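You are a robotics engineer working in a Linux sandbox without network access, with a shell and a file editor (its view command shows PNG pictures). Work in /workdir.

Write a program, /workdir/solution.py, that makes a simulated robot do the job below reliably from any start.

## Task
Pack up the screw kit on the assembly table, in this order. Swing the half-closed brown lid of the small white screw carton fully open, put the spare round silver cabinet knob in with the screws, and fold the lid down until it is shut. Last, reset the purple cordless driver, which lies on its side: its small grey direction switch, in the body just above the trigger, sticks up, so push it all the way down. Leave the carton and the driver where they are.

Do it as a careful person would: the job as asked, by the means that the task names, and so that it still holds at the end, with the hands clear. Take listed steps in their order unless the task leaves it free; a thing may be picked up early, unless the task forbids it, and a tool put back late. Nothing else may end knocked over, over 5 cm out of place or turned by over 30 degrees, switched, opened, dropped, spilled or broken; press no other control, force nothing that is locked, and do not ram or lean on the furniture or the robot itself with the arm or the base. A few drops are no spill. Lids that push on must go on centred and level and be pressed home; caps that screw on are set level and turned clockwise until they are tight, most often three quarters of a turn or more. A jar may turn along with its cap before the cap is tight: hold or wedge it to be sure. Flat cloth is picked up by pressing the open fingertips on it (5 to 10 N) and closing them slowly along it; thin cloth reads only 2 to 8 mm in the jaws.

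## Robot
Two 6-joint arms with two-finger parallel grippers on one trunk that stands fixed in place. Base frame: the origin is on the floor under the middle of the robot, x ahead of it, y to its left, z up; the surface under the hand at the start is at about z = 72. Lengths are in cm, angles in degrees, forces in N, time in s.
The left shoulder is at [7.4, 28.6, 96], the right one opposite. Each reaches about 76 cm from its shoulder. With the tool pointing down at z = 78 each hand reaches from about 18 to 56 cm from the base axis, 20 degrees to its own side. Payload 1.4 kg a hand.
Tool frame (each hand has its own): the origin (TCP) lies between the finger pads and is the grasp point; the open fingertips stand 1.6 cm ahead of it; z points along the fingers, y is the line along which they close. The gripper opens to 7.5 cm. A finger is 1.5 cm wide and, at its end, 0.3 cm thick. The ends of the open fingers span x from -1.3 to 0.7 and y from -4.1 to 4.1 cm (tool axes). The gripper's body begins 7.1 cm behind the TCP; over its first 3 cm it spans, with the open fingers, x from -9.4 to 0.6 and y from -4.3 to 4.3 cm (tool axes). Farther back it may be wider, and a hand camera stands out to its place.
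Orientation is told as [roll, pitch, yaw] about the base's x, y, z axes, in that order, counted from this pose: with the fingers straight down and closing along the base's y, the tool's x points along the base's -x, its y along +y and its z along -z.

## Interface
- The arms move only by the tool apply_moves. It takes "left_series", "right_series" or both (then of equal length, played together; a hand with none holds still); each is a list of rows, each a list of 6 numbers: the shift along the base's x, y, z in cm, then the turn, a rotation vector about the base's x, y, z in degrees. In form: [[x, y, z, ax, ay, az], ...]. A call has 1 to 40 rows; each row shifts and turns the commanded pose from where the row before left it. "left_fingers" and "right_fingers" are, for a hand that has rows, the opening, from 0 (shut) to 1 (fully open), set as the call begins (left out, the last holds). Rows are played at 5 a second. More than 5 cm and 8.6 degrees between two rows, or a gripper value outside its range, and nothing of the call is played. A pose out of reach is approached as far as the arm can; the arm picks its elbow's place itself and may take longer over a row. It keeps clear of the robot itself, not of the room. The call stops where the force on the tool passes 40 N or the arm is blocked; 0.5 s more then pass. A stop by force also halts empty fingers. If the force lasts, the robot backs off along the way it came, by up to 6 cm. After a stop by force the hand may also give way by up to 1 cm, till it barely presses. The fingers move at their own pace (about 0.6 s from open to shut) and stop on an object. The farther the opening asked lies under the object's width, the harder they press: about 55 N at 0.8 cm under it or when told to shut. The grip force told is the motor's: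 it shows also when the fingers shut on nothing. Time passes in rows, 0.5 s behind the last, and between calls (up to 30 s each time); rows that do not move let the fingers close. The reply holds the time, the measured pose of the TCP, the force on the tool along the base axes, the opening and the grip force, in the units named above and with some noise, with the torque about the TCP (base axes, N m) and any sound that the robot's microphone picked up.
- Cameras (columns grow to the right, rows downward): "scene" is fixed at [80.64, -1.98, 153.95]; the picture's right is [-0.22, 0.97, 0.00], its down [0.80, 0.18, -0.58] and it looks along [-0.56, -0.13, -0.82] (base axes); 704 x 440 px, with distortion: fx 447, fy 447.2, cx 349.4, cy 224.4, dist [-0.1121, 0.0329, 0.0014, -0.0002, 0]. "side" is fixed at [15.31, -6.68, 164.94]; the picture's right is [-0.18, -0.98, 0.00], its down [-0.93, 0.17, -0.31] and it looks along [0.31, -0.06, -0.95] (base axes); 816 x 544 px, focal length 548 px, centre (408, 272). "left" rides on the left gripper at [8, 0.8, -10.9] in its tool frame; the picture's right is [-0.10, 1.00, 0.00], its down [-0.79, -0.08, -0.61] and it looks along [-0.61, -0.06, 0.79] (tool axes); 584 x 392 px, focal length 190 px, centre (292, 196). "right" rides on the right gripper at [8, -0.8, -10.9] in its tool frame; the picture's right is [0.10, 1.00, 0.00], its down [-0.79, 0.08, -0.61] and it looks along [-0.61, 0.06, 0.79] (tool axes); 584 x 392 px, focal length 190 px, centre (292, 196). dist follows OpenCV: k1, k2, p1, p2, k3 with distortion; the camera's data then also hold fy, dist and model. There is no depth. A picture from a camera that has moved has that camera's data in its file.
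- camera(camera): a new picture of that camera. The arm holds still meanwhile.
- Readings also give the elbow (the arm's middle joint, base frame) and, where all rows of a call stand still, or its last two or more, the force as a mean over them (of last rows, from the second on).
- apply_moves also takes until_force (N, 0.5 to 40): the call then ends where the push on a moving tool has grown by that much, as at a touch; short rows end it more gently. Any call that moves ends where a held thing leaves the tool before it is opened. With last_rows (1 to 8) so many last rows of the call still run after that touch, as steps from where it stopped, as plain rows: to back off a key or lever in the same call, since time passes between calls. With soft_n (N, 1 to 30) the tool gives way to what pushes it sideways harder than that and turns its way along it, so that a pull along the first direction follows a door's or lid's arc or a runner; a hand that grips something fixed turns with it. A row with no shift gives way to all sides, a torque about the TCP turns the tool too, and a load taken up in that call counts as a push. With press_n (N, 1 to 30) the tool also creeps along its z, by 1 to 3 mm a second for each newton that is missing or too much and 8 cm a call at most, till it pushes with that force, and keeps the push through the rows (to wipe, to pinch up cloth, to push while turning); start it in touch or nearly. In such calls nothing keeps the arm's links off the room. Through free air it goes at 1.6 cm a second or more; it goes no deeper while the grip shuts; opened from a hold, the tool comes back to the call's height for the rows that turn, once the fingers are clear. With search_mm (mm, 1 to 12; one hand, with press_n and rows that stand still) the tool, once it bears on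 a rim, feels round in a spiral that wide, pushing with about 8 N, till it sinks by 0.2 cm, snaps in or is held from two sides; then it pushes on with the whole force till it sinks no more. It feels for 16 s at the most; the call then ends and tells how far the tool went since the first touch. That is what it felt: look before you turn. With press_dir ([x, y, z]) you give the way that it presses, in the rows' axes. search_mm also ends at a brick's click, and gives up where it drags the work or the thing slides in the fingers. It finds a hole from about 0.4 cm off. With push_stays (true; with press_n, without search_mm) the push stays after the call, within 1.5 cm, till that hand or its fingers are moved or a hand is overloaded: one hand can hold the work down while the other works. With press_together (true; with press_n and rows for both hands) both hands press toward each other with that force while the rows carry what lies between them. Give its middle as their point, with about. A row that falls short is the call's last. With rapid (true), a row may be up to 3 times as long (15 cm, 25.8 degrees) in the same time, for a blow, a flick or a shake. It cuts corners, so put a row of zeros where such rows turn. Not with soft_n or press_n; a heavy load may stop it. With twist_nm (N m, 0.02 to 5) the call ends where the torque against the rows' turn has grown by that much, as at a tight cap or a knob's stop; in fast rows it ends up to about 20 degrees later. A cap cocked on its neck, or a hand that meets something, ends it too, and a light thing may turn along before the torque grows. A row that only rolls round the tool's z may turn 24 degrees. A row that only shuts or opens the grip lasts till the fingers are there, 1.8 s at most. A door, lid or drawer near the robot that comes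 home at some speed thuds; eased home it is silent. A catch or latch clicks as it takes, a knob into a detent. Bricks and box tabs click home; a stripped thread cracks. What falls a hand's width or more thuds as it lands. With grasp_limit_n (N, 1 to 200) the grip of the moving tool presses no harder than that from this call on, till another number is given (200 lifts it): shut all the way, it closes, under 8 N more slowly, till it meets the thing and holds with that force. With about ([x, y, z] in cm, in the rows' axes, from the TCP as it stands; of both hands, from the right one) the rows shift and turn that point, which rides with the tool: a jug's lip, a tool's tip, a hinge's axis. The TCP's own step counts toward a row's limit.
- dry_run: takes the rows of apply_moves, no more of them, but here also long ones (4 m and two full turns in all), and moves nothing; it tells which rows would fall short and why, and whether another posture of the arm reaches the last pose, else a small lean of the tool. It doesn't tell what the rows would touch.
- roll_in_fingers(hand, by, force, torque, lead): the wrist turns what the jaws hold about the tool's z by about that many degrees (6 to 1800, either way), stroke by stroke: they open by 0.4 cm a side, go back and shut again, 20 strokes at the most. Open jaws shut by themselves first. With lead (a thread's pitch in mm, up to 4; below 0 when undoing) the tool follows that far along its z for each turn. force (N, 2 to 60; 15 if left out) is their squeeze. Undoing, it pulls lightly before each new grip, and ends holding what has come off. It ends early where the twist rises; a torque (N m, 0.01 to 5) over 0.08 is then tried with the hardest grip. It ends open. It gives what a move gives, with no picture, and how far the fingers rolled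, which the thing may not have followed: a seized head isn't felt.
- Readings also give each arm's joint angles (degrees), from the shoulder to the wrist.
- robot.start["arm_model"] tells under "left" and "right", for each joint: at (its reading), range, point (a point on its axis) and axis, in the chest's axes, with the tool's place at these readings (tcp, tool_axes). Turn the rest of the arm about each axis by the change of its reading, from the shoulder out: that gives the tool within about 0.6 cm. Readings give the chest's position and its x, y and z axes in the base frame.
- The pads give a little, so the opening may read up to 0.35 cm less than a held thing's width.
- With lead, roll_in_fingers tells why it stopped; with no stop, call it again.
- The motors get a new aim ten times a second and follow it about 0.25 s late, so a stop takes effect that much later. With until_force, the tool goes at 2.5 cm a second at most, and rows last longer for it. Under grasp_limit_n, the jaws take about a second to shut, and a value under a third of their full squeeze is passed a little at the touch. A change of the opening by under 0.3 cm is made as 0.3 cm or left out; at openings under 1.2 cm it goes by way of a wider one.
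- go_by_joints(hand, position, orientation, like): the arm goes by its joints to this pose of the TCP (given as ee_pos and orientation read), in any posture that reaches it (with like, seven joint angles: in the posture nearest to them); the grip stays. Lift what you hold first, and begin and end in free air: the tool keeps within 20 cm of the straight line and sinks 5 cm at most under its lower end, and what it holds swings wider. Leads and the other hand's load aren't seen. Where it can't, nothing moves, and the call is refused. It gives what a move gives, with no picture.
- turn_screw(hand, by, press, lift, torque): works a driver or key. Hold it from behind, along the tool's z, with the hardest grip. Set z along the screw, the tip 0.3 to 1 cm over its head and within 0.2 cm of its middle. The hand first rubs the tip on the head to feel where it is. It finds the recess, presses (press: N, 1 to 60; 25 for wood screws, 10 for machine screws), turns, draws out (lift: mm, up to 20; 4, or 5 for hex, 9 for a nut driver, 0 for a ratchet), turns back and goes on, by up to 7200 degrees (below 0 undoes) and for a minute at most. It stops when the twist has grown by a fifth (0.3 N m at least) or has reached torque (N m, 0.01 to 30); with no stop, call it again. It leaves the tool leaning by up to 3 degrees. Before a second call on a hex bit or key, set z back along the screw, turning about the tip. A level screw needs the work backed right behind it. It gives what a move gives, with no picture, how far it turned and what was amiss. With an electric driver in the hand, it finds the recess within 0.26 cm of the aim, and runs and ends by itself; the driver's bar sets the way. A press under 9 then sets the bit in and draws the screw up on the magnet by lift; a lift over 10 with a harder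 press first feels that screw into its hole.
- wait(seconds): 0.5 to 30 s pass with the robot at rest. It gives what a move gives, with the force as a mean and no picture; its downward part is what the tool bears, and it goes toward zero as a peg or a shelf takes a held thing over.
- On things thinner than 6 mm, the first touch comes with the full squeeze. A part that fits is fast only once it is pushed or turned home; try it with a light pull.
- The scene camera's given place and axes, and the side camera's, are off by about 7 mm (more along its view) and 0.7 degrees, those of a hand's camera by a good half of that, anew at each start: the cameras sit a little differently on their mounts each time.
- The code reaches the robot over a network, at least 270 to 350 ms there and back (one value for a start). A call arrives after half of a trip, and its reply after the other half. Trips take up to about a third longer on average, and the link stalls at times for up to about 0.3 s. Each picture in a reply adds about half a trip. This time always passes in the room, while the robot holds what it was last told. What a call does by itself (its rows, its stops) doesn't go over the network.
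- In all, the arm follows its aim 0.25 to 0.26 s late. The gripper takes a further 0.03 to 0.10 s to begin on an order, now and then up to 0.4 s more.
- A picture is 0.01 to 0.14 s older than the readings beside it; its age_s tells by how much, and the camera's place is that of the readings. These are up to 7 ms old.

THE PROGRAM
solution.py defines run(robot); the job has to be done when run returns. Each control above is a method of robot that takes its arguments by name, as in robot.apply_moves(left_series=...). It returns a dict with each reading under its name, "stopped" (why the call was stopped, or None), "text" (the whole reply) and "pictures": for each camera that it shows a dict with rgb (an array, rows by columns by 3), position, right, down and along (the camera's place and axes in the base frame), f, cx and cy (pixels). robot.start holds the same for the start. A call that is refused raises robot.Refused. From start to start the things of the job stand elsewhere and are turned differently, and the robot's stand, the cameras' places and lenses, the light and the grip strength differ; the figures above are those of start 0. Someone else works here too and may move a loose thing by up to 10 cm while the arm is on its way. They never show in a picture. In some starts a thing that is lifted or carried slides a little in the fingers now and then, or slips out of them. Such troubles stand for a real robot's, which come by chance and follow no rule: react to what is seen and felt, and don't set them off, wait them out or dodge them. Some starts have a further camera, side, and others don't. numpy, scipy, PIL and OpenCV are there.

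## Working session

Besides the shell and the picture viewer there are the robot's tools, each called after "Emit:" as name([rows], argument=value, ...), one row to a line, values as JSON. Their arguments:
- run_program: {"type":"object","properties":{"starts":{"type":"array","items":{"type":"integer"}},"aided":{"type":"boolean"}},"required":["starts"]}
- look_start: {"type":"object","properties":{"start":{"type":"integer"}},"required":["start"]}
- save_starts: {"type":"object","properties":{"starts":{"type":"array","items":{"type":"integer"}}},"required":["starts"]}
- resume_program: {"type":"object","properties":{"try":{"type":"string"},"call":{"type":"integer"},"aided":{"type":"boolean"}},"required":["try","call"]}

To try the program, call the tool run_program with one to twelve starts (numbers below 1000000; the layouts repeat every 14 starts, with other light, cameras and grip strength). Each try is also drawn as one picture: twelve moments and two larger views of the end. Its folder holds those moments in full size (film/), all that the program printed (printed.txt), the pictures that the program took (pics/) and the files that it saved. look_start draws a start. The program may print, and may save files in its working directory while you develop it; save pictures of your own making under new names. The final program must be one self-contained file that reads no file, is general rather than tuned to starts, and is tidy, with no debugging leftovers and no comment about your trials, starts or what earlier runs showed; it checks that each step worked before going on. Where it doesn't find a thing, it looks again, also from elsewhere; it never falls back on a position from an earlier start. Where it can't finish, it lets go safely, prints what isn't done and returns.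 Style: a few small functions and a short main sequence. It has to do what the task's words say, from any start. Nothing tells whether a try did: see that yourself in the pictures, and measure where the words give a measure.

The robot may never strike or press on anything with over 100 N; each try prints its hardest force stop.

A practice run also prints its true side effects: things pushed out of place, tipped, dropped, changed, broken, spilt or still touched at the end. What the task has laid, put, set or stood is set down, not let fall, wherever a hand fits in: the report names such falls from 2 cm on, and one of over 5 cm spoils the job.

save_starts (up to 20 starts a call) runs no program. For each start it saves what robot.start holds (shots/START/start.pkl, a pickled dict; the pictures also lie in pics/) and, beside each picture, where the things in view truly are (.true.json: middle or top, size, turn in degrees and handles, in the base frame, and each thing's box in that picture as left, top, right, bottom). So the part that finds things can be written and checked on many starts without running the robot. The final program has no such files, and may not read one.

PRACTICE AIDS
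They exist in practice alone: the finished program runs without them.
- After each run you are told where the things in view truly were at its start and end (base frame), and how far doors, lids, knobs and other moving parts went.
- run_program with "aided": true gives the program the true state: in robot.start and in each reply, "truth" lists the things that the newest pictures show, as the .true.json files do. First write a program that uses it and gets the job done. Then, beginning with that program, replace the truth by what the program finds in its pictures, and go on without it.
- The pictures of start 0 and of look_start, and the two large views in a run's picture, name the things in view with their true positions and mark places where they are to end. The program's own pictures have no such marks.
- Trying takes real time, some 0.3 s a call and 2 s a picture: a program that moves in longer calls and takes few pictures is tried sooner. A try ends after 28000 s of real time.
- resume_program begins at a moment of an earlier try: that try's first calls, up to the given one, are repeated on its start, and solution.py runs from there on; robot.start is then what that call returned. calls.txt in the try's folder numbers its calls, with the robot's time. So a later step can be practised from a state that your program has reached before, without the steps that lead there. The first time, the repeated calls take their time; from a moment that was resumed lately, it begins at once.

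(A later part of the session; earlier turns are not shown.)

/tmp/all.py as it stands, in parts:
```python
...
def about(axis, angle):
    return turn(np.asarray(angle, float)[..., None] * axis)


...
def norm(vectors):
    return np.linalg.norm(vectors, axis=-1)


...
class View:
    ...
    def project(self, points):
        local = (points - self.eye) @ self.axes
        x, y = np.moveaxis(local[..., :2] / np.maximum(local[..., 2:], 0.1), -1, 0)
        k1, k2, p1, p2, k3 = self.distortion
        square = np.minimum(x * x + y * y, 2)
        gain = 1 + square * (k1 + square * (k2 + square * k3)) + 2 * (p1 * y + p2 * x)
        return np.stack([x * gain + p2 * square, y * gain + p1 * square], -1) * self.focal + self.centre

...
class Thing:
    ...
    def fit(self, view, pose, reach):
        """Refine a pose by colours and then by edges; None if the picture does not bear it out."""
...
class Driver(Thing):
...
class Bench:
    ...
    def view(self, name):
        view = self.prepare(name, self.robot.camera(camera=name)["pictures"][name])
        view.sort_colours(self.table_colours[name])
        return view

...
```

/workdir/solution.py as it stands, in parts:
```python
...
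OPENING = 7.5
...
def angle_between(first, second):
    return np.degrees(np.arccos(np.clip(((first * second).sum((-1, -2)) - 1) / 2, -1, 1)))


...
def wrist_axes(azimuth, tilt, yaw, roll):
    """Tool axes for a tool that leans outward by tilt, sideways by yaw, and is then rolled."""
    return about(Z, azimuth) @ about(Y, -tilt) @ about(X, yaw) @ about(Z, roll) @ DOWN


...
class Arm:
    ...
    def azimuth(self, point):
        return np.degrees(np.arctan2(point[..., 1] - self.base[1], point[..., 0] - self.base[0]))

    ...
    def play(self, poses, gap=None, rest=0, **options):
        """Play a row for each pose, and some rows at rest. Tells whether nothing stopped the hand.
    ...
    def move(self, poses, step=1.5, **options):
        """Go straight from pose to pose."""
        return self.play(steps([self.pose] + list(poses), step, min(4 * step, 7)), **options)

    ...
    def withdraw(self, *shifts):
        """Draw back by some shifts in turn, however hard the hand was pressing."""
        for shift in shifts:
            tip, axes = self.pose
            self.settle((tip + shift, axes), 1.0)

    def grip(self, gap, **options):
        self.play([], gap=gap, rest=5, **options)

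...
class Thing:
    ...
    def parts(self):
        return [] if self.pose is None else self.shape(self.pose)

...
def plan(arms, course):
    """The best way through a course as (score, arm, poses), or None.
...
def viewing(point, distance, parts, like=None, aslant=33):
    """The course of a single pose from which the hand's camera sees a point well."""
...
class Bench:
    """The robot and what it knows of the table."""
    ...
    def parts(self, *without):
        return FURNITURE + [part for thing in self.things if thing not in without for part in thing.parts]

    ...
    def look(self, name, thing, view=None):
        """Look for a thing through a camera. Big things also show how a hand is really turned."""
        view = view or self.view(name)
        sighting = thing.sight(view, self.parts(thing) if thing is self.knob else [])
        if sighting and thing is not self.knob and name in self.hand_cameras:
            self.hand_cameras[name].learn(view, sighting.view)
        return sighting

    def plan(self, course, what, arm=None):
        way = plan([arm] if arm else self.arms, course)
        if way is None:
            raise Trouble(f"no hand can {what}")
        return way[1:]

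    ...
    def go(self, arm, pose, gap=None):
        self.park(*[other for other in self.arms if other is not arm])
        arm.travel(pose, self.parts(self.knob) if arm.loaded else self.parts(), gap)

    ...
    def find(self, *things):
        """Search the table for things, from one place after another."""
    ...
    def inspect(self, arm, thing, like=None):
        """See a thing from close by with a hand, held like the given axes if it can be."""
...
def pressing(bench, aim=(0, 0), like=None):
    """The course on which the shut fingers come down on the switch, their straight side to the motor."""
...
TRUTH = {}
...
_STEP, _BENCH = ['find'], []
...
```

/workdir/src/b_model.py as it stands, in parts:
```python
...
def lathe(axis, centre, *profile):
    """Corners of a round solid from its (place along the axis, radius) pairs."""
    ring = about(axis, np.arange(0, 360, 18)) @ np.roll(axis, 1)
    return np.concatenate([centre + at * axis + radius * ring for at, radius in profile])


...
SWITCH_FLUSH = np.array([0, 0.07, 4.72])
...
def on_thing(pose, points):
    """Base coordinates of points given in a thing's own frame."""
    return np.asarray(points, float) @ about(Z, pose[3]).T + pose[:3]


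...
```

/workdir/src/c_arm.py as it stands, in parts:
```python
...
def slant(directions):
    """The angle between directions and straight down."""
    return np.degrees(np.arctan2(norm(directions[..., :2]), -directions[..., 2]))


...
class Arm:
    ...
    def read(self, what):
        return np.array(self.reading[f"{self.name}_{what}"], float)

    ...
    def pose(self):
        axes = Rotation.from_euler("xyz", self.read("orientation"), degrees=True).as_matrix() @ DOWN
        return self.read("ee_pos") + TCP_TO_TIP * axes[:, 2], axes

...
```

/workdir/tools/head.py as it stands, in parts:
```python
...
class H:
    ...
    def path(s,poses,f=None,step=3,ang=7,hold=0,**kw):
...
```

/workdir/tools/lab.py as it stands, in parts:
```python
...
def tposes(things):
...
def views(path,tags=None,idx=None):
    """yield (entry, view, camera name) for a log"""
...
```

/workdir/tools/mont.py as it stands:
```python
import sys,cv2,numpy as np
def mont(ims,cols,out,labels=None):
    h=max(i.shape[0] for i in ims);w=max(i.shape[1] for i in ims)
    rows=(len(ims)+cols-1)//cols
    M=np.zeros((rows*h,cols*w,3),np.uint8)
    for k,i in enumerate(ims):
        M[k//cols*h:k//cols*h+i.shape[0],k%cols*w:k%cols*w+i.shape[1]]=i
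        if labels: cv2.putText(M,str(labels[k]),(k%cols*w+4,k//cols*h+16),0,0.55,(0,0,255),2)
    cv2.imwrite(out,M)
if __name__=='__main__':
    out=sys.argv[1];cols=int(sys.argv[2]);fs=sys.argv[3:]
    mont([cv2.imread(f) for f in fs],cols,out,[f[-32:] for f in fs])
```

Emit:
run_program(starts=[0,1,7,10,12,19], aided=true)

```text
start 0: the program ran to its end; ended at 39 s after 19 calls; force stops 0; side effects: none; picture: runs/010_start0/film.png
truly, at the start (base frame, cm): carton lid middle [37.1, -11.3, 83.1], turned to 39.8 degrees (shut 0.0, open 170.0); cabinet knob middle [54.2, -2.0, 73.3], turned 173.0 degrees; open screw carton middle [37.0, -10.5, 75.7], turned -84.0 degrees; cordless driver direction switch middle [62.2, -16.0, 75.5], slid to 0.8 (shut 0.0, open 0.8); carcass screw middle [32.7, -11.9, 72.8], turned -77.0 degrees; carcass screw middle [37.3, -11.8, 72.8], turned -86.0 degrees; carcass screw middle [34.8, -9.8, 72.8], turned -78.0 degrees; carcass screw middle [39.0, -9.4, 72.8], turned -82.0 degrees; carcass screw middle [41.1, -8.7, 72.8], turned -78.0 degrees; battery pack middle [59.0, -29.8, 75.7], turned -18.0 degrees; cordless driver middle [63.4, -19.2, 75.2], turned -18.0 degrees; cordless driver trigger middle [64.4, -18.4, 75.1], slid to -0.0 (shut 0.0, open 0.8); battery release button middle [64.5, -31.8, 75.7], turned to -0.0 degrees (shut 0.0, open 10.0)
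truly, at the end (base frame, cm): carton lid middle [37.1, -11.3, 83.1], turned to 39.8 degrees (shut 0.0, open 170.0); cabinet knob middle [54.2, -2.0, 73.3], turned 173.0 degrees; open screw carton middle [37.0, -10.5, 75.7], turned -84.0 degrees; cordless driver direction switch middle [62.2, -16.1, 74.7], slid to -0.0 (shut 0.0, open 0.8); cordless driver middle [63.4, -19.2, 75.2], turned -18.0 degrees; cordless driver trigger middle [64.4, -18.4, 75.1], slid to -0.0 (shut 0.0, open 0.8); cordless driver chuck middle [74.5, -16.5, 74.9], turned to -0.0 degrees (shut 0.0, open 360.0); battery pack middle [59.0, -29.8, 75.7], turned -18.0 degrees; battery release button middle [64.5, -31.8, 75.7], turned to -0.0 degrees (shut 0.0, open 10.0); carcass screw middle [41.1, -8.7, 72.8], turned -78.0 degrees; carcass screw middle [39.0, -9.4, 72.8], turned -82.0 degrees; carcass screw middle [37.3, -11.8, 72.8], turned -86.0 degrees; carcass screw middle [34.8, -9.8, 72.8], turned -78.0 degrees; carcass screw middle [32.7, -11.9, 72.8], turned -77.0 degrees; driver bit middle [72.5, 12.5, 72.3], turned 138.0 degrees; tape measure middle [75.9, 21.1, 73.7], turned 130.0 degrees
truly, parts that move: carton lid turns from 0 (shut) to 170 (open) degrees: 39.8 at the start, 39.8 to 39.8 on the way, 39.8 at the end; cordless driver direction switch slides from 0 (shut) to 8 (open) mm: 8 at the start, -0 to 8 on the way, -0 at the end; cordless driver trigger slides from 0 (shut) to 8 (open) mm: -0 at the start, -0 to -0 on the way, -0 at the end; battery release button turns from 0 (shut) to 10 (open) degrees: -0 at the start, -0 to -0 on the way, -0 at the end; cordless driver chuck turns from 0 (shut) to 360 (open) degrees: -0 at the start, -0 to -0 on the way, -0 at the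 end
  #1 scene carton [36.2 -9.8 71.5 96.  40.5] c0.63 e0.97 err [-0.8  0.7 -0.5 -0.   0.7]
  #1 scene driver [ 61.5 -16.   71.4 341.7   0.8] c0.89 e0.86 err [-0.7 -0.  -0.6 -0.3  0. ]
  #1 scene knob [54.1 -1.5 72.   4.2 -0. ] c0.70 e0.83 err [-0.1  0.5 -0.   4.2 -0. ]
  #2 right driver [ 62.5 -16.   71.5 341.6   0.8] c0.85 e0.86 err [ 0.3  0.  -0.5 -0.4 -0. ]
  #3 right driver [ 62.5 -16.2  71.8 341.7   0.8] c0.81 e0.76 err [ 0.3 -0.2 -0.2 -0.3 -0. ]
  #4 right driver [ 62.4 -16.   71.5 342.    0.8] c0.87 e0.74 err [ 0.2 -0.  -0.5 -0.  -0. ]
force 2 before [-0.01 -0.    1.86] after [ 0.28  0.18 -0.05] F [-4. -1.  5.] dip/bank [ 0.09 -0.33] turned 0.5 j [ 12.  66.  36.  62.  -9. -98.]
  #5 right driver [ 62.5 -16.2  71.9 341.7   0.8] c0.72 e0.76 err [ 0.3 -0.1 -0.1 -0.3  0.8]
   switch [ 62.2 -16.1  72.  -18.   -0. ]

start 1: the program ran to its end; ended at 64 s after 30 calls; force stops 0; side effects: none; picture: runs/010_start1/film.png
truly, at the start (base frame, cm): carton lid middle [51.9, 4.5, 83.1], turned to 39.8 degrees (shut 0.0, open 170.0); cabinet knob middle [69.2, -0.9, 73.3], turned -121.0 degrees; open screw carton middle [51.8, 3.7, 75.7], turned 80.0 degrees; cordless driver direction switch middle [67.2, -16.0, 75.5], slid to 0.8 (shut 0.0, open 0.8); carcass screw middle [47.4, 3.1, 72.8], turned 87.0 degrees; carcass screw middle [49.6, 3.2, 72.8], turned 82.0 degrees; carcass screw middle [51.8, 5.1, 72.8], turned 78.0 degrees; carcass screw middle [53.7, 2.4, 72.8], turned 86.0 degrees; battery pack middle [64.0, -29.7, 75.7], turned -18.0 degrees
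truly, at the end (base frame, cm): carton lid middle [51.9, 4.5, 83.1], turned to 39.8 degrees (shut 0.0, open 170.0); cabinet knob middle [69.2, -0.9, 73.3], turned -121.0 degrees; open screw carton middle [51.8, 3.7, 75.7], turned 80.0 degrees; cordless driver direction switch middle [67.2, -16.0, 74.7], slid to -0.0 (shut 0.0, open 0.8); cordless driver middle [68.5, -19.2, 75.2], turned -18.0 degrees; cordless driver trigger middle [69.4, -18.3, 75.1], slid to -0.0 (shut 0.0, open 0.8); battery pack middle [64.0, -29.7, 75.7], turned -18.0 degrees; battery release button middle [69.5, -31.7, 75.7], turned to -0.0 degrees (shut 0.0, open 10.0); cordless driver chuck middle [79.5, -16.5, 74.9], turned to -0.0 degrees (shut 0.0, open 360.0); carcass screw middle [53.7, 2.4, 72.8], turned 86.0 degrees; carcass screw middle [49.6, 3.2, 72.8], turned 82.0 degrees; carcass screw middle [51.8, 5.1, 72.8], turned 78.0 degrees; carcass screw middle [47.4, 3.1, 72.8], turned 87.0 degrees; driver bit middle [77.5, 12.5, 72.3], turned 138.0 degrees; tape measure middle [80.9, 21.1, 73.7], turned 130.0 degrees
truly, parts that move: carton lid turns from 0 (shut) to 170 (open) degrees: 39.8 at the start, 39.8 to 39.8 on the way, 39.8 at the end; cordless driver direction switch slides from 0 (shut) to 8 (open) mm: 8 at the start, -0 to 8 on the way, -0 at the end; cordless driver trigger slides from 0 (shut) to 8 (open) mm: -0 at the start, -0 to -0 on the way, -0 at the end; battery release button turns from 0 (shut) to 10 (open) degrees: -0 at the start, -0 to -0 on the way, -0 at the end; cordless driver chuck turns from 0 (shut) to 360 (open) degrees: -0 at the start, -0 to -0 on the way, -0 at the end
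  #1 scene carton [ 52.5   3.8  72.4 259.9  39.9] c0.82 e0.91 err [ 0.7  0.1  0.4 -0.1  0.1]
  #1 scene driver [ 68.3 -16.8  73.  341.9   0.8] c0.88 e0.92 err [ 1.1 -0.8  1.  -0.1  0. ]
  #1 scene knob [69.6 -0.4 72.   4.1 -0. ] c0.73 e0.88 err [ 0.4  0.5  0.   4.1 -0. ]
  #2 right driver [ 67.5 -15.9  72.1 340.6   0.8] c0.88 e0.90 err [ 0.3  0.1  0.1 -1.4  0. ]
  #3 right driver [ 67.2 -15.8  72.1 340.6   0.8] c0.68 e0.84 err [ 0.   0.2  0.1 -1.4 -0. ]
  #4 right driver [ 67.5 -16.   72.1 340.4   0.8] c0.86 e0.83 err [ 0.3  0.   0.1 -1.6 -0. ]
force 2 before [ 0.06 -0.03  2.05] after [ 0.66  0.29 -0.02] F [-6. -1.  5.] dip/bank [ 0.06 -0.46] turned 1.8 j [ 11.  69.  33.  51.  -9. -98.]
  #5 right driver [ 67.2 -15.8  72.2 340.3   0.8] c0.65 e0.83 err [ 0.   0.2  0.2 -1.7  0.7]
   switch [ 67.2  -16.    72.   -18.     0.07]
  #6 right driver [ 67.4 -16.   72.1 340.1   0.8] c0.84 e0.76 err [ 0.2  0.   0.1 -1.9  0.7]
force 6 before [0.23 0.12 1.97] after [ 1.    0.6  -0.03] F [-4. -1.  6.] dip/bank [ 0.06 -0.46] turned 2.2 j [ 11.  71.  31.  51.  -9. -98.]
  #7 right driver [ 67.4 -15.7  72.3 339.8   0.8] c0.62 e0.85 err [ 0.2  0.3  0.3 -2.2  0.8]
   switch [ 67.2 -16.   72.  -18.   -0. ]

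start 7: the program ran to its end; ended at 108 s after 53 calls; force stops 0; side effects: none; picture: runs/010_start7/film.png
truly, at the start (base frame, cm): carton lid middle [42.7, -10.4, 83.1], turned to 39.8 degrees (shut 0.0, open 170.0); cabinet knob middle [55.2, -8.5, 73.3], turned 69.0 degrees; open screw carton middle [43.1, -9.7, 75.7], turned -119.0 degrees; cordless driver direction switch middle [62.2, -21.0, 75.5], slid to 0.8 (shut 0.0, open 0.8); carcass screw middle [42.6, -11.0, 72.8], turned -121.0 degrees; carcass screw middle [38.8, -8.4, 72.8], turned -112.0 degrees; carcass screw middle [41.7, -7.8, 72.8], turned -113.0 degrees; carcass screw middle [45.3, -9.9, 72.8], turned -117.0 degrees; carcass screw middle [47.5, -10.6, 72.8], turned -112.0 degrees; battery pack middle [59.0, -34.8, 75.7], turned -18.0 degrees; cordless driver middle [63.4, -24.2, 75.2], turned -18.0 degrees; cordless driver trigger middle [64.4, -23.4, 75.1], slid to -0.0 (shut 0.0, open 0.8); battery release button middle [64.5, -36.8, 75.7], turned to -0.0 degrees (shut 0.0, open 10.0)
truly, at the end (base frame, cm): carton lid middle [42.7, -10.4, 83.1], turned to 39.8 degrees (shut 0.0, open 170.0); cabinet knob middle [55.2, -8.5, 73.3], turned 69.0 degrees; open screw carton middle [43.1, -9.7, 75.7], turned -119.0 degrees; cordless driver direction switch middle [62.2, -21.1, 74.9], slid to 0.2 (shut 0.0, open 0.8); cordless driver middle [63.5, -24.2, 75.2], turned -18.0 degrees; cordless driver trigger middle [64.4, -23.4, 75.1], slid to -0.0 (shut 0.0, open 0.8); cordless driver chuck middle [74.5, -21.5, 74.9], turned to -0.0 degrees (shut 0.0, open 360.0); carcass screw middle [47.5, -10.6, 72.8], turned -112.0 degrees; battery pack middle [59.0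, -34.8, 75.7], turned -18.0 degrees; carcass screw middle [45.3, -9.9, 72.8], turned -117.0 degrees; battery release button middle [64.5, -36.8, 75.7], turned to -0.0 degrees (shut 0.0, open 10.0); carcass screw middle [42.6, -11.0, 72.8], turned -121.0 degrees; carcass screw middle [41.7, -7.8, 72.8], turned -113.0 degrees; carcass screw middle [38.8, -8.4, 72.8], turned -112.0 degrees; tape measure middle [75.9, 16.1, 73.7], turned 130.0 degrees
truly, parts that move: carton lid turns from 0 (shut) to 170 (open) degrees: 39.8 at the start, 39.8 to 39.8 on the way, 39.8 at the end; cordless driver direction switch slides from 0 (shut) to 8 (open) mm: 8 at the start, 2 to 8 on the way, 2 at the end; cordless driver trigger slides from 0 (shut) to 8 (open) mm: -0 at the start, -0 to -0 on the way, -0 at the end; battery release button turns from 0 (shut) to 10 (open) degrees: -0 at the start, -0 to -0 on the way, -0 at the end; cordless driver chuck turns from 0 (shut) to 360 (open) degrees: -0 at the start, -0 to -0 on the way, -0 at the end
  #1 scene carton [44.3 -9.6 72.4 62.  39.9] c0.68 e0.92 err [1.2 0.1 0.4 1.  0.1]
  #1 scene driver [ 63.7 -19.4  72.4 342.7   0.8] c0.77 e0.92 err [ 1.5  1.6  0.4  0.7 -0. ]
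  #1 scene knob [56.5 -7.4 72.  -4.1  0. ] c0.65 e0.84 err [ 1.3  1.1  0.  -4.1  0. ]
  #2 right driver [ 62.4 -20.7  72.4 342.9   0.8] c0.87 e0.83 err [ 0.2  0.3  0.4  0.9 -0. ]
  #3 right driver [ 62.4 -20.5  72.4 342.8   0.8] c0.64 e0.80 err [ 0.2  0.5  0.4  0.8 -0. ]
  #4 right driver [ 62.8 -20.8  72.7 342.7   0.8] c0.82 e0.80 err [ 0.6  0.2  0.7  0.7 -0. ]
force 2 before [0.25 0.16 2.31] after [ 0.53  0.25 -0.19] F [6. 0. 5.] dip/bank [ 0.12 -0.2 ] turned 1.6 j [   7.   67.   31.   70.  -10. -108.]
  #5 right driver [ 62.4 -20.5  72.5 343.1   0.8] c0.62 e0.80 err [0.2 0.5 0.5 1.1 0.2]
   switch [ 62.2  -21.    72.   -18.     0.61]
  #6 right driver [ 62.5 -21.2  72.2 343.    0.8] c0.85 e0.71 err [ 0.3 -0.2  0.2  1.   0.2]
force 6 before [-0.05  0.01  1.97] after [0.42 0.12 0.2 ] F [-0.  0.  6.] dip/bank [ 0.15 -0.18] turned 1.5 j [   7.   65.   35.   68.   -9. -108.]
  #7 right driver [ 62.9 -21.1  72.6 341.3   0.8] c0.49 e0.60 err [ 0.7 -0.1  0.6 -0.7  0.3]
   switch [ 62.2  -21.    72.   -18.     0.49]
  #8 right driver [ 62.4 -21.   72.3 343.3   0.8] c0.89 e0.87 err [0.2 0.  0.3 1.3 0.3]
force 12 before [-0.22 -0.08  1.26] after [-0.08 -0.11  0.01] F [ 5.  1. 12.] dip/bank [ 0.13 -0.15] turned 0.3 j [   7.   66.   34.   70.  -10. -108.]
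  #9 right driver [ 62.5 -20.5  72.6 343.1   0.8] c0.56 e0.79 err [0.3 0.6 0.6 1.1 0.6]
   switch [ 62.2 -21.1  72.  -18.    0.2]
  #10 right driver [ 62.5 -21.2  72.3 343.1   0.8] c0.84 e0.75 err [ 0.3 -0.1  0.3  1.1  0.6]
force 22 before [ 0.04 -0.08  2.  ] after [ 0.35  0.13 -0.17] F [-4. -1. 17.] dip/bank [ 0.15 -0.18] turned 1.6 j [   7.   66.   35.   68.   -9. -107.]
  #11 right driver [ 63.1 -20.7  72.7 341.4   0.8] c0.54 e0.60 err [ 0.9  0.4  0.7 -0.6  0.6]
   switch [ 62.2 -21.1  72.  -18.    0.2]

start 10: the program ran to its end; ended at 42 s after 19 calls; force stops 0; side effects: none; picture: runs/010_start10/film.png
truly, at the start (base frame, cm): carton lid middle [42.3, -6.7, 83.1], turned to 39.8 degrees (shut 0.0, open 170.0); cabinet knob middle [59.6, 13.3, 73.3], turned -138.0 degrees; open screw carton middle [43.1, -6.9, 75.7], turned 168.0 degrees; cordless driver direction switch middle [62.2, -16.0, 75.5], slid to 0.8 (shut 0.0, open 0.8); carcass screw middle [43.5, -9.1, 72.8], turned 169.0 degrees; carcass screw middle [41.8, -6.8, 72.8], turned 166.0 degrees; carcass screw middle [43.2, -2.4, 72.8], turned 175.0 degrees; battery pack middle [59.0, -29.8, 75.7], turned -18.0 degrees; cordless driver middle [63.4, -19.2, 75.2], turned -18.0 degrees; cordless driver trigger middle [64.4, -18.4, 75.1], slid to -0.0 (shut 0.0, open 0.8); battery release button middle [64.5, -31.8, 75.7], turned to -0.0 degrees (shut 0.0, open 10.0)
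truly, at the end (base frame, cm): carton lid middle [42.3, -6.7, 83.1], turned to 39.8 degrees (shut 0.0, open 170.0); cabinet knob middle [59.6, 13.3, 73.3], turned -138.0 degrees; open screw carton middle [43.1, -6.9, 75.7], turned 168.0 degrees; cordless driver middle [63.4, -19.2, 75.2], turned -18.0 degrees; cordless driver trigger middle [64.4, -18.4, 75.1], slid to -0.0 (shut 0.0, open 0.8); cordless driver chuck middle [74.5, -16.5, 74.9], turned to -0.0 degrees (shut 0.0, open 360.0); battery pack middle [59.0, -29.8, 75.7], turned -18.0 degrees; battery release button middle [64.5, -31.8, 75.7], turned to -0.0 degrees (shut 0.0, open 10.0); driver bit middle [72.5, 12.5, 72.3], turned 138.0 degrees; tape measure middle [75.9, 21.1, 73.7], turned 130.0 degrees
truly, parts that move: carton lid turns from 0 (shut) to 170 (open) degrees: 39.8 at the start, 39.8 to 39.8 on the way, 39.8 at the end; cordless driver direction switch slides from 0 (shut) to 8 (open) mm: 8 at the start, -0 to 8 on the way, -0 at the end; cordless driver trigger slides from 0 (shut) to 8 (open) mm: -0 at the start, -0 to -0 on the way, -0 at the end; battery release button turns from 0 (shut) to 10 (open) degrees: -0 at the start, -0 to -0 on the way, -0 at the end; cordless driver chuck turns from 0 (shut) to 360 (open) degrees: -0 at the start, -0 to -0 on the way, -0 at the end
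  #1 scene carton [ 41.8  -7.2  72.3 347.7  40.1] c0.76 e0.91 err [-1.3 -0.3  0.3 -0.3  0.3]
  #1 scene driver [ 61.8 -15.9  72.5 342.4   0.8] c0.85 e0.94 err [-0.4  0.1  0.5  0.4  0. ]
  #1 scene knob [ 57.7  13.7  72.  154.4 107. ] c0.71 e0.75 err [ -1.9   0.4  -0.  154.4 107. ]
  #2 right driver [ 62.1 -15.7  71.4 343.8   0.8] c0.87 e0.85 err [-0.1  0.3 -0.6  1.8  0. ]
  #3 right driver [ 62.4 -16.   71.8 343.8   0.8] c0.76 e0.79 err [ 0.2 -0.  -0.2  1.8 -0. ]
  #4 right driver [ 62.2 -16.   71.1 344.    0.8] c0.88 e0.72 err [-0.  -0.  -0.9  2.   0. ]
force 2 before [ 0.02 -0.01  1.87] after [0.43 0.23 0.44] F [0. 0. 5.] dip/bank [ 0.07 -0.32] turned 0.9 j [ 12.  65.  38.  61.  -9. -98.]
  #5 right driver [ 63.2 -17.   70.9 342.4   0.8] c0.64 e0.60 err [ 1.  -0.9 -1.1  0.4  0.8]
   switch [ 62.2 -16.1  72.  -18.   -0. ]

start 12: the program ran to its end; ended at 38 s after 17 calls; force stops 0; side effects: none; picture: runs/010_start12/film.png
truly, at the start (base frame, cm): carton lid middle [38.0, 5.3, 83.1], turned to 39.8 degrees (shut 0.0, open 170.0); cabinet knob middle [59.6, 10.5, 73.3], turned 102.0 degrees; open screw carton middle [37.5, 5.9, 75.7], turned -47.0 degrees; cordless driver direction switch middle [62.2, -16.0, 75.5], slid to 0.8 (shut 0.0, open 0.8); carcass screw middle [34.9, 2.3, 72.8], turned -40.0 degrees; carcass screw middle [35.3, 5.2, 72.8], turned -41.0 degrees; carcass screw middle [38.5, 5.1, 72.8], turned -49.0 degrees; carcass screw middle [38.4, 7.9, 72.8], turned -45.0 degrees; battery pack middle [59.0, -29.7, 75.7], turned -18.0 degrees; cordless driver middle [63.5, -19.2, 75.2], turned -18.0 degrees; cordless driver trigger middle [64.4, -18.3, 75.1], slid to -0.0 (shut 0.0, open 0.8)
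truly, at the end (base frame, cm): carton lid middle [38.0, 5.3, 83.1], turned to 39.8 degrees (shut 0.0, open 170.0); cabinet knob middle [59.6, 10.5, 73.3], turned 102.0 degrees; open screw carton middle [37.5, 5.9, 75.7], turned -47.0 degrees; cordless driver direction switch middle [62.2, -16.0, 74.7], slid to -0.0 (shut 0.0, open 0.8); cordless driver middle [63.5, -19.2, 75.2], turned -18.0 degrees; cordless driver trigger middle [64.4, -18.3, 75.1], slid to -0.0 (shut 0.0, open 0.8); cordless driver chuck middle [74.5, -16.5, 74.9], turned to -0.0 degrees (shut 0.0, open 360.0); battery pack middle [59.0, -29.7, 75.7], turned -18.0 degrees; carcass screw middle [38.5, 5.1, 72.8], turned -49.0 degrees; driver bit middle [72.5, 12.5, 72.3], turned 138.0 degrees; carcass screw middle [34.9, 2.3, 72.8], turned -40.0 degrees; carcass screw middle [38.4, 7.9, 72.8], turned -45.0 degrees; carcass screw middle [35.3, 5.2, 72.8], turned -41.0 degrees; tape measure middle [75.9, 21.1, 73.7], turned 130.0 degrees
truly, parts that move: carton lid turns from 0 (shut) to 170 (open) degrees: 39.8 at the start, 39.8 to 39.8 on the way, 39.8 at the end; cordless driver direction switch slides from 0 (shut) to 8 (open) mm: 8 at the start, -0 to 8 on the way, -0 at the end; cordless driver trigger slides from 0 (shut) to 8 (open) mm: -0 at the start, -0 to -0 on the way, -0 at the end; cordless driver chuck turns from 0 (shut) to 360 (open) degrees: -0 at the start, -0 to -0 on the way, -0 at the end
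  #1 scene carton [ 39.7   4.3  71.9 133.3  39.2] c0.56 e0.61 err [ 2.2 -1.6 -0.1  0.3 -0.6]
  #1 scene driver [ 63.8 -15.8  72.2 342.4   0.8] c0.75 e0.87 err [ 1.6  0.2  0.2  0.4 -0. ]
  #1 scene knob [61.5  9.9 72.  -3.9  0. ] c0.75 e0.89 err [ 1.9 -0.6  0.  -3.9  0. ]
  #2 right driver [ 62.  -15.8  71.7 344.5   0.8] c0.88 e0.92 err [-0.2  0.2 -0.3  2.5  0. ]
  #3 right driver [ 62.2 -15.8  71.7 344.3   0.8] c0.79 e0.76 err [-0.   0.2 -0.3  2.3  0. ]
  #4 right driver [ 62.1 -16.   71.9 344.6   0.8] c0.86 e0.83 err [-0.1  0.  -0.1  2.6 -0. ]
force 2 before [-0.04  0.03  1.88] after [ 0.43  0.23 -0.05] F [1. 0. 4.] dip/bank [ 0.11 -0.26] turned 1.3 j [  12.   69.   29.   71.  -10. -108.]
  #5 right driver [ 62.2 -15.7  71.8 344.6   0.8] c0.79 e0.71 err [-0.   0.3 -0.2  2.6  0.8]
   switch [ 62.2 -16.   72.  -18.   -0. ]

start 19: the program ran to its end; ended at 93 s after 42 calls; force stops 0; side effects: none; picture: runs/010_start19/film.png
truly, at the start (base frame, cm): carton lid middle [45.6, -9.6, 83.1], turned to 39.8 degrees (shut 0.0, open 170.0); cabinet knob middle [57.6, 3.2, 73.3], turned -168.0 degrees; open screw carton middle [45.5, -10.4, 75.7], turned 84.0 degrees; cordless driver direction switch middle [62.2, -16.0, 75.5], slid to 0.8 (shut 0.0, open 0.8); carcass screw middle [41.1, -11.3, 72.8], turned 90.0 degrees; carcass screw middle [43.4, -11.0, 72.8], turned 86.0 degrees; carcass screw middle [45.5, -9.1, 72.8], turned 82.0 degrees; battery pack middle [59.0, -29.8, 75.7], turned -18.0 degrees; cordless driver middle [63.4, -19.2, 75.2], turned -18.0 degrees; battery release button middle [64.5, -31.8, 75.7], turned to -0.0 degrees (shut 0.0, open 10.0); cordless driver trigger middle [64.4, -18.4, 75.1], slid to -0.0 (shut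 0.0, open 0.8)
truly, at the end (base frame, cm): carton lid middle [45.6, -9.6, 83.1], turned to 39.8 degrees (shut 0.0, open 170.0); cabinet knob middle [57.6, 3.2, 73.3], turned -168.0 degrees; open screw carton middle [45.5, -10.4, 75.7], turned 84.0 degrees; cordless driver direction switch middle [62.2, -16.1, 74.7], slid to -0.0 (shut 0.0, open 0.8); cordless driver middle [63.4, -19.2, 75.2], turned -18.0 degrees; cordless driver trigger middle [64.4, -18.4, 75.1], slid to -0.0 (shut 0.0, open 0.8); battery pack middle [59.0, -29.8, 75.7], turned -18.0 degrees; cordless driver chuck middle [74.5, -16.5, 74.9], turned to -0.0 degrees (shut 0.0, open 360.0); carcass screw middle [45.5, -9.1, 72.8], turned 82.0 degrees; battery release button middle [64.5, -31.8, 75.7], turned to -0.0 degrees (shut 0.0, open 10.0); carcass screw middle [43.4, -11.0, 72.8], turned 86.0 degrees; carcass screw middle [41.1, -11.3, 72.8], turned 90.0 degrees; driver bit middle [72.5, 12.5, 72.3], turned 138.0 degrees; tape measure middle [75.9, 21.1, 73.7], turned 130.0 degrees
truly, parts that move: carton lid turns from 0 (shut) to 170 (open) degrees: 39.8 at the start, 39.8 to 39.8 on the way, 39.8 at the end; cordless driver direction switch slides from 0 (shut) to 8 (open) mm: 8 at the start, -0 to 8 on the way, -0 at the end; battery release button turns from 0 (shut) to 10 (open) degrees: -0 at the start, -0 to -0 on the way, -0 at the end; cordless driver trigger slides from 0 (shut) to 8 (open) mm: -0 at the start, -0 to -0 on the way, -0 at the end; cordless driver chuck turns from 0 (shut) to 360 (open) degrees: -0 at the start, -0 to -0 on the way, -0 at the end
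  #1 scene carton [ 44.7  -8.8  71.6 263.1  39.3] c0.76 e0.95 err [-0.8  1.6 -0.4 -0.9 -0.5]
  #1 scene driver [ 60.6 -15.   71.3 341.5   0.8] c0.86 e0.93 err [-1.6  1.  -0.7 -0.5 -0. ]
  #1 scene knob [56.6  4.4 72.   1.9 -0. ] c0.82 e0.92 err [-1.   1.2 -0.   1.9 -0. ]
  #2 right driver [ 62.4 -16.1  72.  340.7   0.8] c0.89 e0.92 err [ 0.2 -0.1 -0.  -1.3 -0. ]
  #3 right driver [ 62.3 -15.9  72.  341.    0.8] c0.55 e0.76 err [ 0.1  0.1 -0.  -1.  -0. ]
  #4 right driver [ 62.5 -16.3  72.2 340.8   0.8] c0.90 e0.80 err [ 0.3 -0.3  0.2 -1.2 -0. ]
force 2 before [0.26 0.15 2.69] after [ 0.7   0.37 -0.12] F [1. 0. 4.] dip/bank [ 0.1  -0.32] turned 1.7 j [  12.   63.   42.   58.  -10. -108.]
  #5 right driver NOT SEEN [0.27 0.12 0.17]
   switch [ 62.2  -16.    72.   -18.     0.77]
  #6 right driver [ 62.4 -16.4  72.  340.9   0.8] c0.91 e0.80 err [ 0.2 -0.4  0.  -1.1  0. ]
force 6 before [-0.05 -0.09  1.76] after [0.54 0.25 0.05] F [1. 1. 8.] dip/bank [ 0.1  -0.31] turned 1.2 j [  12.   63.   42.   59.  -10. -108.]
  #7 right driver NOT SEEN [0.61 0.02 0.18]
   switch [ 62.2  -16.    72.   -18.     0.53]
  #8 right driver [ 62.4 -16.3  72.  340.8   0.8] c0.90 e0.80 err [ 0.2 -0.3  0.  -1.2  0.3]
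force 12 before [ 0.04 -0.    1.92] after [ 0.63  0.39 -0.07] F [-5. -1. 12.] dip/bank [ 0.09 -0.32] turned 1.9 j [  12.   63.   43.   57.   -9. -108.]
  #9 right driver NOT SEEN [0.58 0.03 0.16]
   switch [ 62.2 -16.1  72.  -18.   -0. ]
```

```bash
cd /workdir && cat > /tmp/sw.py <<'E'
import sys;sys.path.insert(0,'/workdir/tools')
from lab import *
ims=[];lab=[]
for n,idx in ((0,(3,5)),(7,(3,7,9)),(10,(5,)),(19,(3,5,7))):
  for e,v,name in views(f'/workdir/runs/010_start{n}/log.pkl',idx=idx):
    im=cv2.resize(v.rgb[...,::-1],None,fx=.7,fy=.7,interpolation=cv2.INTER_AREA)
    ims.append(im);lab.append(f"{n}:{e['i']}")
mont(ims,3,'/workdir/view/a.png',lab)
E
python3 /tmp/sw.py
```

```text
(no output)
```

View /workdir/view/a.png

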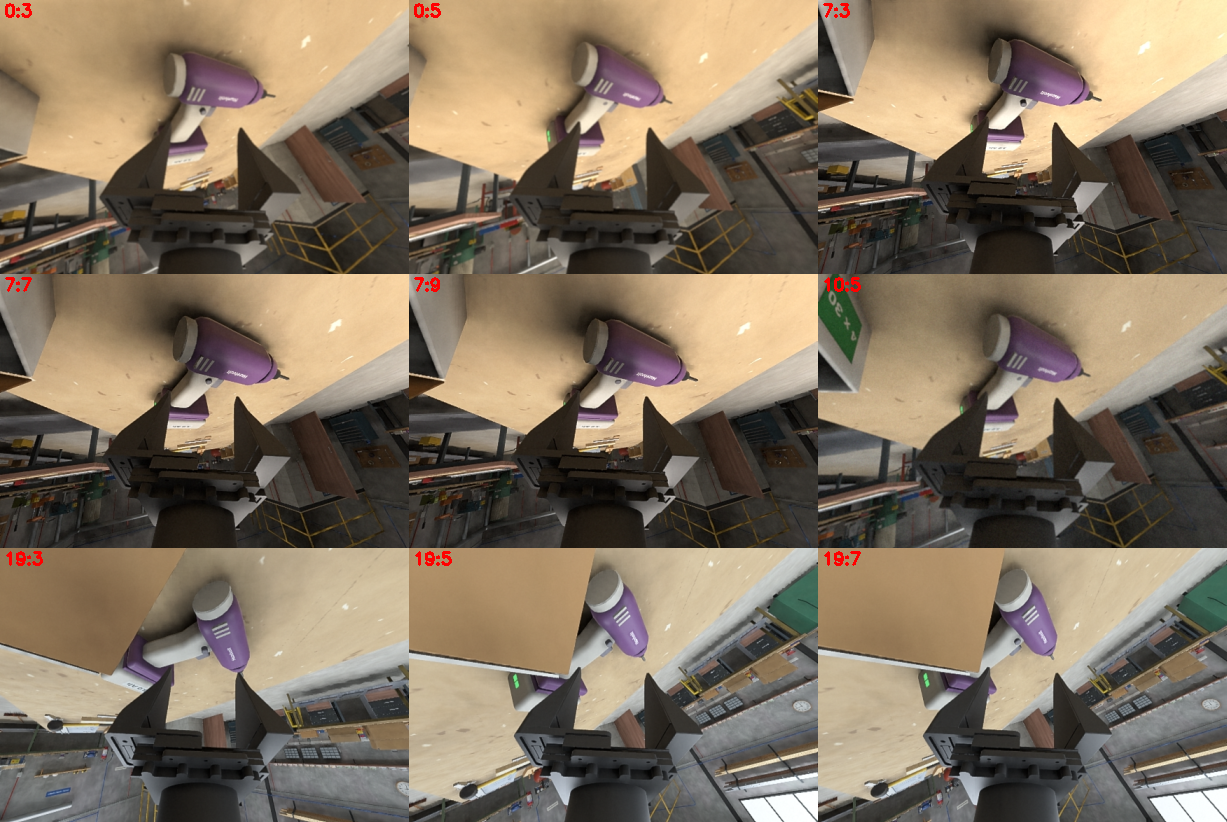

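```bash
cd /workdir && cat > /tmp/peg.py <<'E'
def switch_height(view, driver, dbg=None):
    """How far the switch sticks up: the height whose top and side best explain the picture."""
    foot = on_thing(driver, SWITCH_FLUSH)
    up = about(Z, driver[3]) @ about(X, -2.4) @ Z
    centre = view.project(foot + 0.3 * up)
    scale = view.focal[0] / ((foot - view.eye) @ view.axes[:, 2])
    half = int(1.3 * scale)
    F = 4
    def disc(points):
        canvas = np.zeros([F * (2 * half + 1)] * 2, np.uint8)
        px = (view.project(points) - origin + 0.5) * F - 0.5
        cv2.fillConvexPoly(canvas, cv2.convexHull((px * 16).astype(np.int32)), 255, cv2.LINE_AA, 4)
        return cv2.GaussianBlur(cv2.resize(canvas / 255, None, fx=1 / F, fy=1 / F, interpolation=cv2.INTER_AREA), (0, 0), BLUR)
    origin = centre.round() - half
    ring = lathe(Z, 0, (0, 1))
    x0, y0 = origin.astype(int)
    img = view.shades[y0:y0 + 2 * half + 1, x0:x0 + 2 * half + 1]
    img = np.exp(img[..., 0])
    def resid(p):
        base = foot + [p[0], p[1], 0]
        top = disc(base + RAD * ring + p[2] * up)
        whole = disc(np.r_[base + RAD * ring + p[2] * up, base + RAD * ring - 0.07 * up])
        yy, xx = np.mgrid[:2 * half + 1, :2 * half + 1] / half - 1
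        A = np.stack([1 - whole, (1 - whole) * xx, (1 - whole) * yy, top, whole - top], -1).reshape(-1, 5) * w[:, None]
        c = np.linalg.lstsq(A, img.ravel() * w, rcond=None)[0]
        resid.c = c;resid.m = (A @ c).reshape(img.shape)
        return (A @ c - img.ravel() * w) / img.mean()
    best = None
    w = disc(np.r_[foot + (RAD + .3) * ring + 0.8 * up, foot + (RAD + .3) * ring]).ravel()
    w = w * (view.colours['purple'][y0:y0 + 2 * half + 1, x0:x0 + 2 * half + 1].ravel() < 0)
    for h in (0.1, 0.7):
        f = least_squares(resid, [0, 0, h], diff_step=None, jac=lambda p: np.array([(resid(p + 0.03 * u) - resid(p - 0.03 * u)) / 0.06 for u in np.eye(3)]).T, bounds=([-.5, -.5, -.06], [.5, .5, 1.2]), max_nfev=20)
        if best is None or f.cost < best.cost: best = f
    resid(best.x)
    if dbg is not None: dbg.append(np.hstack([img, resid.m]) / img.max())
    return best.x, best.cost, resid.c[3:] / resid.c[0]
BLUR=0.9;RAD=0.44
E
cat > /tmp/sw.py <<'E'
import sys;sys.path.insert(0,'/workdir/tools')
from lab import *
exec(open('/tmp/peg.py').read())
ims=[];lab=[]
for n in (0,1,7,10,12,19):
  for e,v,name in views(f'/workdir/runs/010_start{n}/log.pkl'):
    if name!='right':continue
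    T=tposes(e['truth'])
    d=Driver();d.pose=e['known']['driver'].copy()
    s=d.fit(v,d.pose,3)
    if not s: print(n,e['i'],'none');continue
    dbg=[]
    x,c,k=switch_height(s.view,s.pose,dbg)
    ray=s.pose[:3]+5*Z-s.view.eye
    t=T.get('driver',[np.nan]*5)[4]
    print(n,e['i'],e['tag'][:4],f'true {t:.2f} est',x,f'cost {c:.2f}',k,f"sl{slant(ray):.0f} d{norm(ray):.0f}")
    ims.append(cv2.cvtColor(cv2.resize((dbg[0].clip(0,1)*255).astype(np.uint8),(240,120),interpolation=cv2.INTER_NEAREST),cv2.COLOR_GRAY2BGR));lab.append(f"{n}:{e['i']} {t} {x[2]:.2f}")
mont(ims,5,'/workdir/view/a.png',lab)
E
python3 /tmp/sw.py
```

```text
0 2 find true 0.80 est [0.03 0.01 0.72] cost 0.10 [0.88 0.38] sl23 d26
0 3 obli true 0.80 est [ 0.02 -0.05  0.59] cost 0.26 [0.78 0.29] sl56 d20
0 4 find true 0.80 est [0.05 0.01 0.63] cost 0.25 [0.83 0.36] sl35 d17
0 5 obli true -0.00 est [-0.09  0.14  0.05] cost 0.30 [0.73 1.03] sl55 d21
1 2 find true 0.80 est [ 0.07 -0.02  0.51] cost 0.77 [0.88 0.  ] sl23 d26
1 3 obli true 0.80 est [ 0.12 -0.03  0.61] cost 1.32 [0.78 0.21] sl52 d20
1 4 find true 0.80 est [ 0.05 -0.01  0.66] cost 1.04 [0.84 0.24] sl36 d18
1 5 obli true 0.07 est [0.05 0.03 0.62] cost 1.18 [1.09 0.68] sl51 d20
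1 6 find true 0.07 est [ 0.09 -0.06 -0.06] cost 0.34 [ 0.71 -4.77] sl33 d19
1 7 obli true -0.00 est [ 0.18 -0.09  0.35] cost 1.22 [1.13 0.74] sl54 d20
7 2 find true 0.80 est [ 0.03 -0.    0.61] cost 0.66 [ 0.86 -0.08] sl20 d26
7 3 obli true 0.80 est [ 0.03 -0.08  0.68] cost 1.29 [0.68 0.12] sl55 d21
7 4 find true 0.80 est [-0.02  0.05  0.66] cost 1.03 [0.92 0.14] sl33 d19
7 5 obli true 0.61 est [ 0.03 -0.09  0.45] cost 1.32 [0.64 0.08] sl55 d20
7 6 find true 0.61 est [-0.01 -0.01  0.38] cost 1.10 [0.87 0.02] sl32 d20
7 7 obli true 0.49 est [-0.37  0.01  0.42] cost 1.12 [0.69 0.11] sl62 d20
7 8 find true 0.49 est [0.05 0.   0.21] cost 1.33 [ 0.93 -0.84] sl23 d19
7 9 obli true 0.20 est [ 0.03 -0.15  0.04] cost 0.78 [ 0.67 -0.36] sl58 d20
7 10 find true 0.20 est [-0.01 -0.03 -0.05] cost 0.45 [ 0.79 -6.38] sl31 d21
7 11 obli true 0.20 est [-0.5   0.34  0.68] cost 0.71 [1.03 0.6 ] sl61 d20
10 2 find true 0.80 est [ 0.04 -0.03  0.62] cost 0.10 [0.91 0.22] sl19 d27
10 3 obli true 0.80 est [ 0.01 -0.01  0.64] cost 0.39 [0.79 0.28] sl56 d20
10 4 find true 0.80 est [0.04 0.   0.71] cost 0.28 [0.83 0.4 ] sl31 d19
10 5 obli true -0.00 est [-0.27  0.25  0.57] cost 0.32 [1.02 0.67] sl56 d21
12 2 find true 0.80 est [ 0.06 -0.01  0.59] cost 0.56 [0.92 0.13] sl21 d25
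12 3 obli true 0.80 est [ 0.04 -0.1   0.65] cost 0.65 [0.81 0.24] sl57 d20
12 4 find true 0.80 est [-0.01  0.05  0.72] cost 0.64 [0.88 0.33] sl34 d18
12 5 obli true -0.00 est [-0.01 -0.02 -0.06] cost 0.40 [0.68 3.25] sl57 d20
19 2 find true 0.80 est [ 0.09 -0.04  0.37] cost 0.37 [ 0.94 -0.22] sl26 d26
19 3 obli true 0.80 est [ 0.1  -0.02  0.65] cost 0.94 [0.81 0.29] sl51 d20
19 4 find true 0.80 est [0.02 0.05 0.69] cost 0.70 [0.8  0.33] sl37 d18
19 5 none
19 6 find true 0.77 est [0.02 0.06 0.69] cost 0.52 [0.83 0.31] sl33 d19
19 7 none
19 8 find true 0.53 est [0.06 0.03 0.33] cost 0.70 [0.81 0.14] sl34 d19
19 9 none
```

View /workdir/view/a.png

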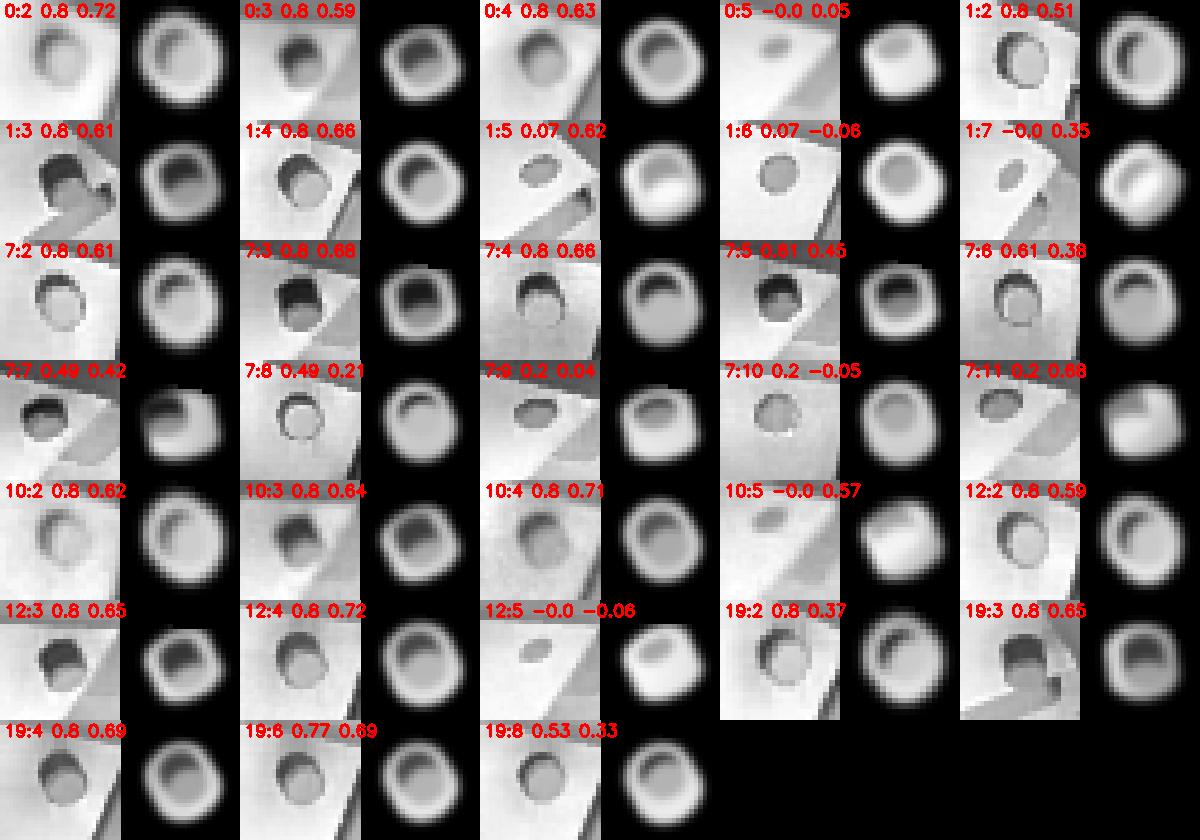

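```bash
cd /workdir && cat > /tmp/body.py <<'E'

def oblique(bench, arm):
    spot = on_thing(bench.driver.pose, SWITCH_FLUSH)
    like = wrist_axes(arm.azimuth(spot), 22, 0, 0)
    pose = bench.plan(viewing(spot, 5, bench.parts(), like, 55), 'see', arm)[1][0]
    bench.go(arm, pose, OPENING)
    _STEP.append('oblique')
    bench.look(arm.name, bench.driver)
    _STEP.pop()

def _run(robot):
    global _VERBOSE
    _VERBOSE = False
    bench = Bench(robot)
    bench.find(*bench.things)
    driver = bench.driver
    arm, poses = bench.plan(pressing(bench), 'press')
    bench.inspect(arm, driver, poses[0][1])
    oblique(bench, arm)
    for force in (8, 25, 25):
        poses = bench.plan(pressing(bench), 'press', arm)[1]
        bench.go(arm, poses[0], OPENING)
        bench.look(arm.name, driver)
        hover, above, (flush, axes) = bench.plan(pressing(bench, like=poses[0][1]), 'press', arm)[1]
        R = about(Z, driver.pose[3])
        arm.grip(0, grasp_limit_n=40)
        es = []
        for h in (3.5, 2.6, 2, 1.5, 1.1, 0.8):
            arm.move([(flush + h * Z, axes)], 0.4, rest=1)
            es.append((arm.pose[0] - flush) @ R)
        print(*es)
        arm.play([], rest=20, press_n=force, press_dir=[0, 0, -1])
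        real = bench.hand_cameras[arm.name].twist @ arm.pose[1]
        print('force', force, 'after', (arm.pose[0] - flush) @ R, 'F', arm.read('ft_force').round(0), 'dip/bank', -real[2, :2], 'turned', angle_between(axes, arm.pose[1]).round(1))
        arm.withdraw(4 * Z)
        oblique(bench, arm)
        print('   switch', TRUTH.get('driver'))
        if TRUTH['driver'][4] < 0.02: break
E
cat src/[a-t]_*.py /tmp/body.py > solution.py && python3 -c "import solution"
```

```text
(no output)
```

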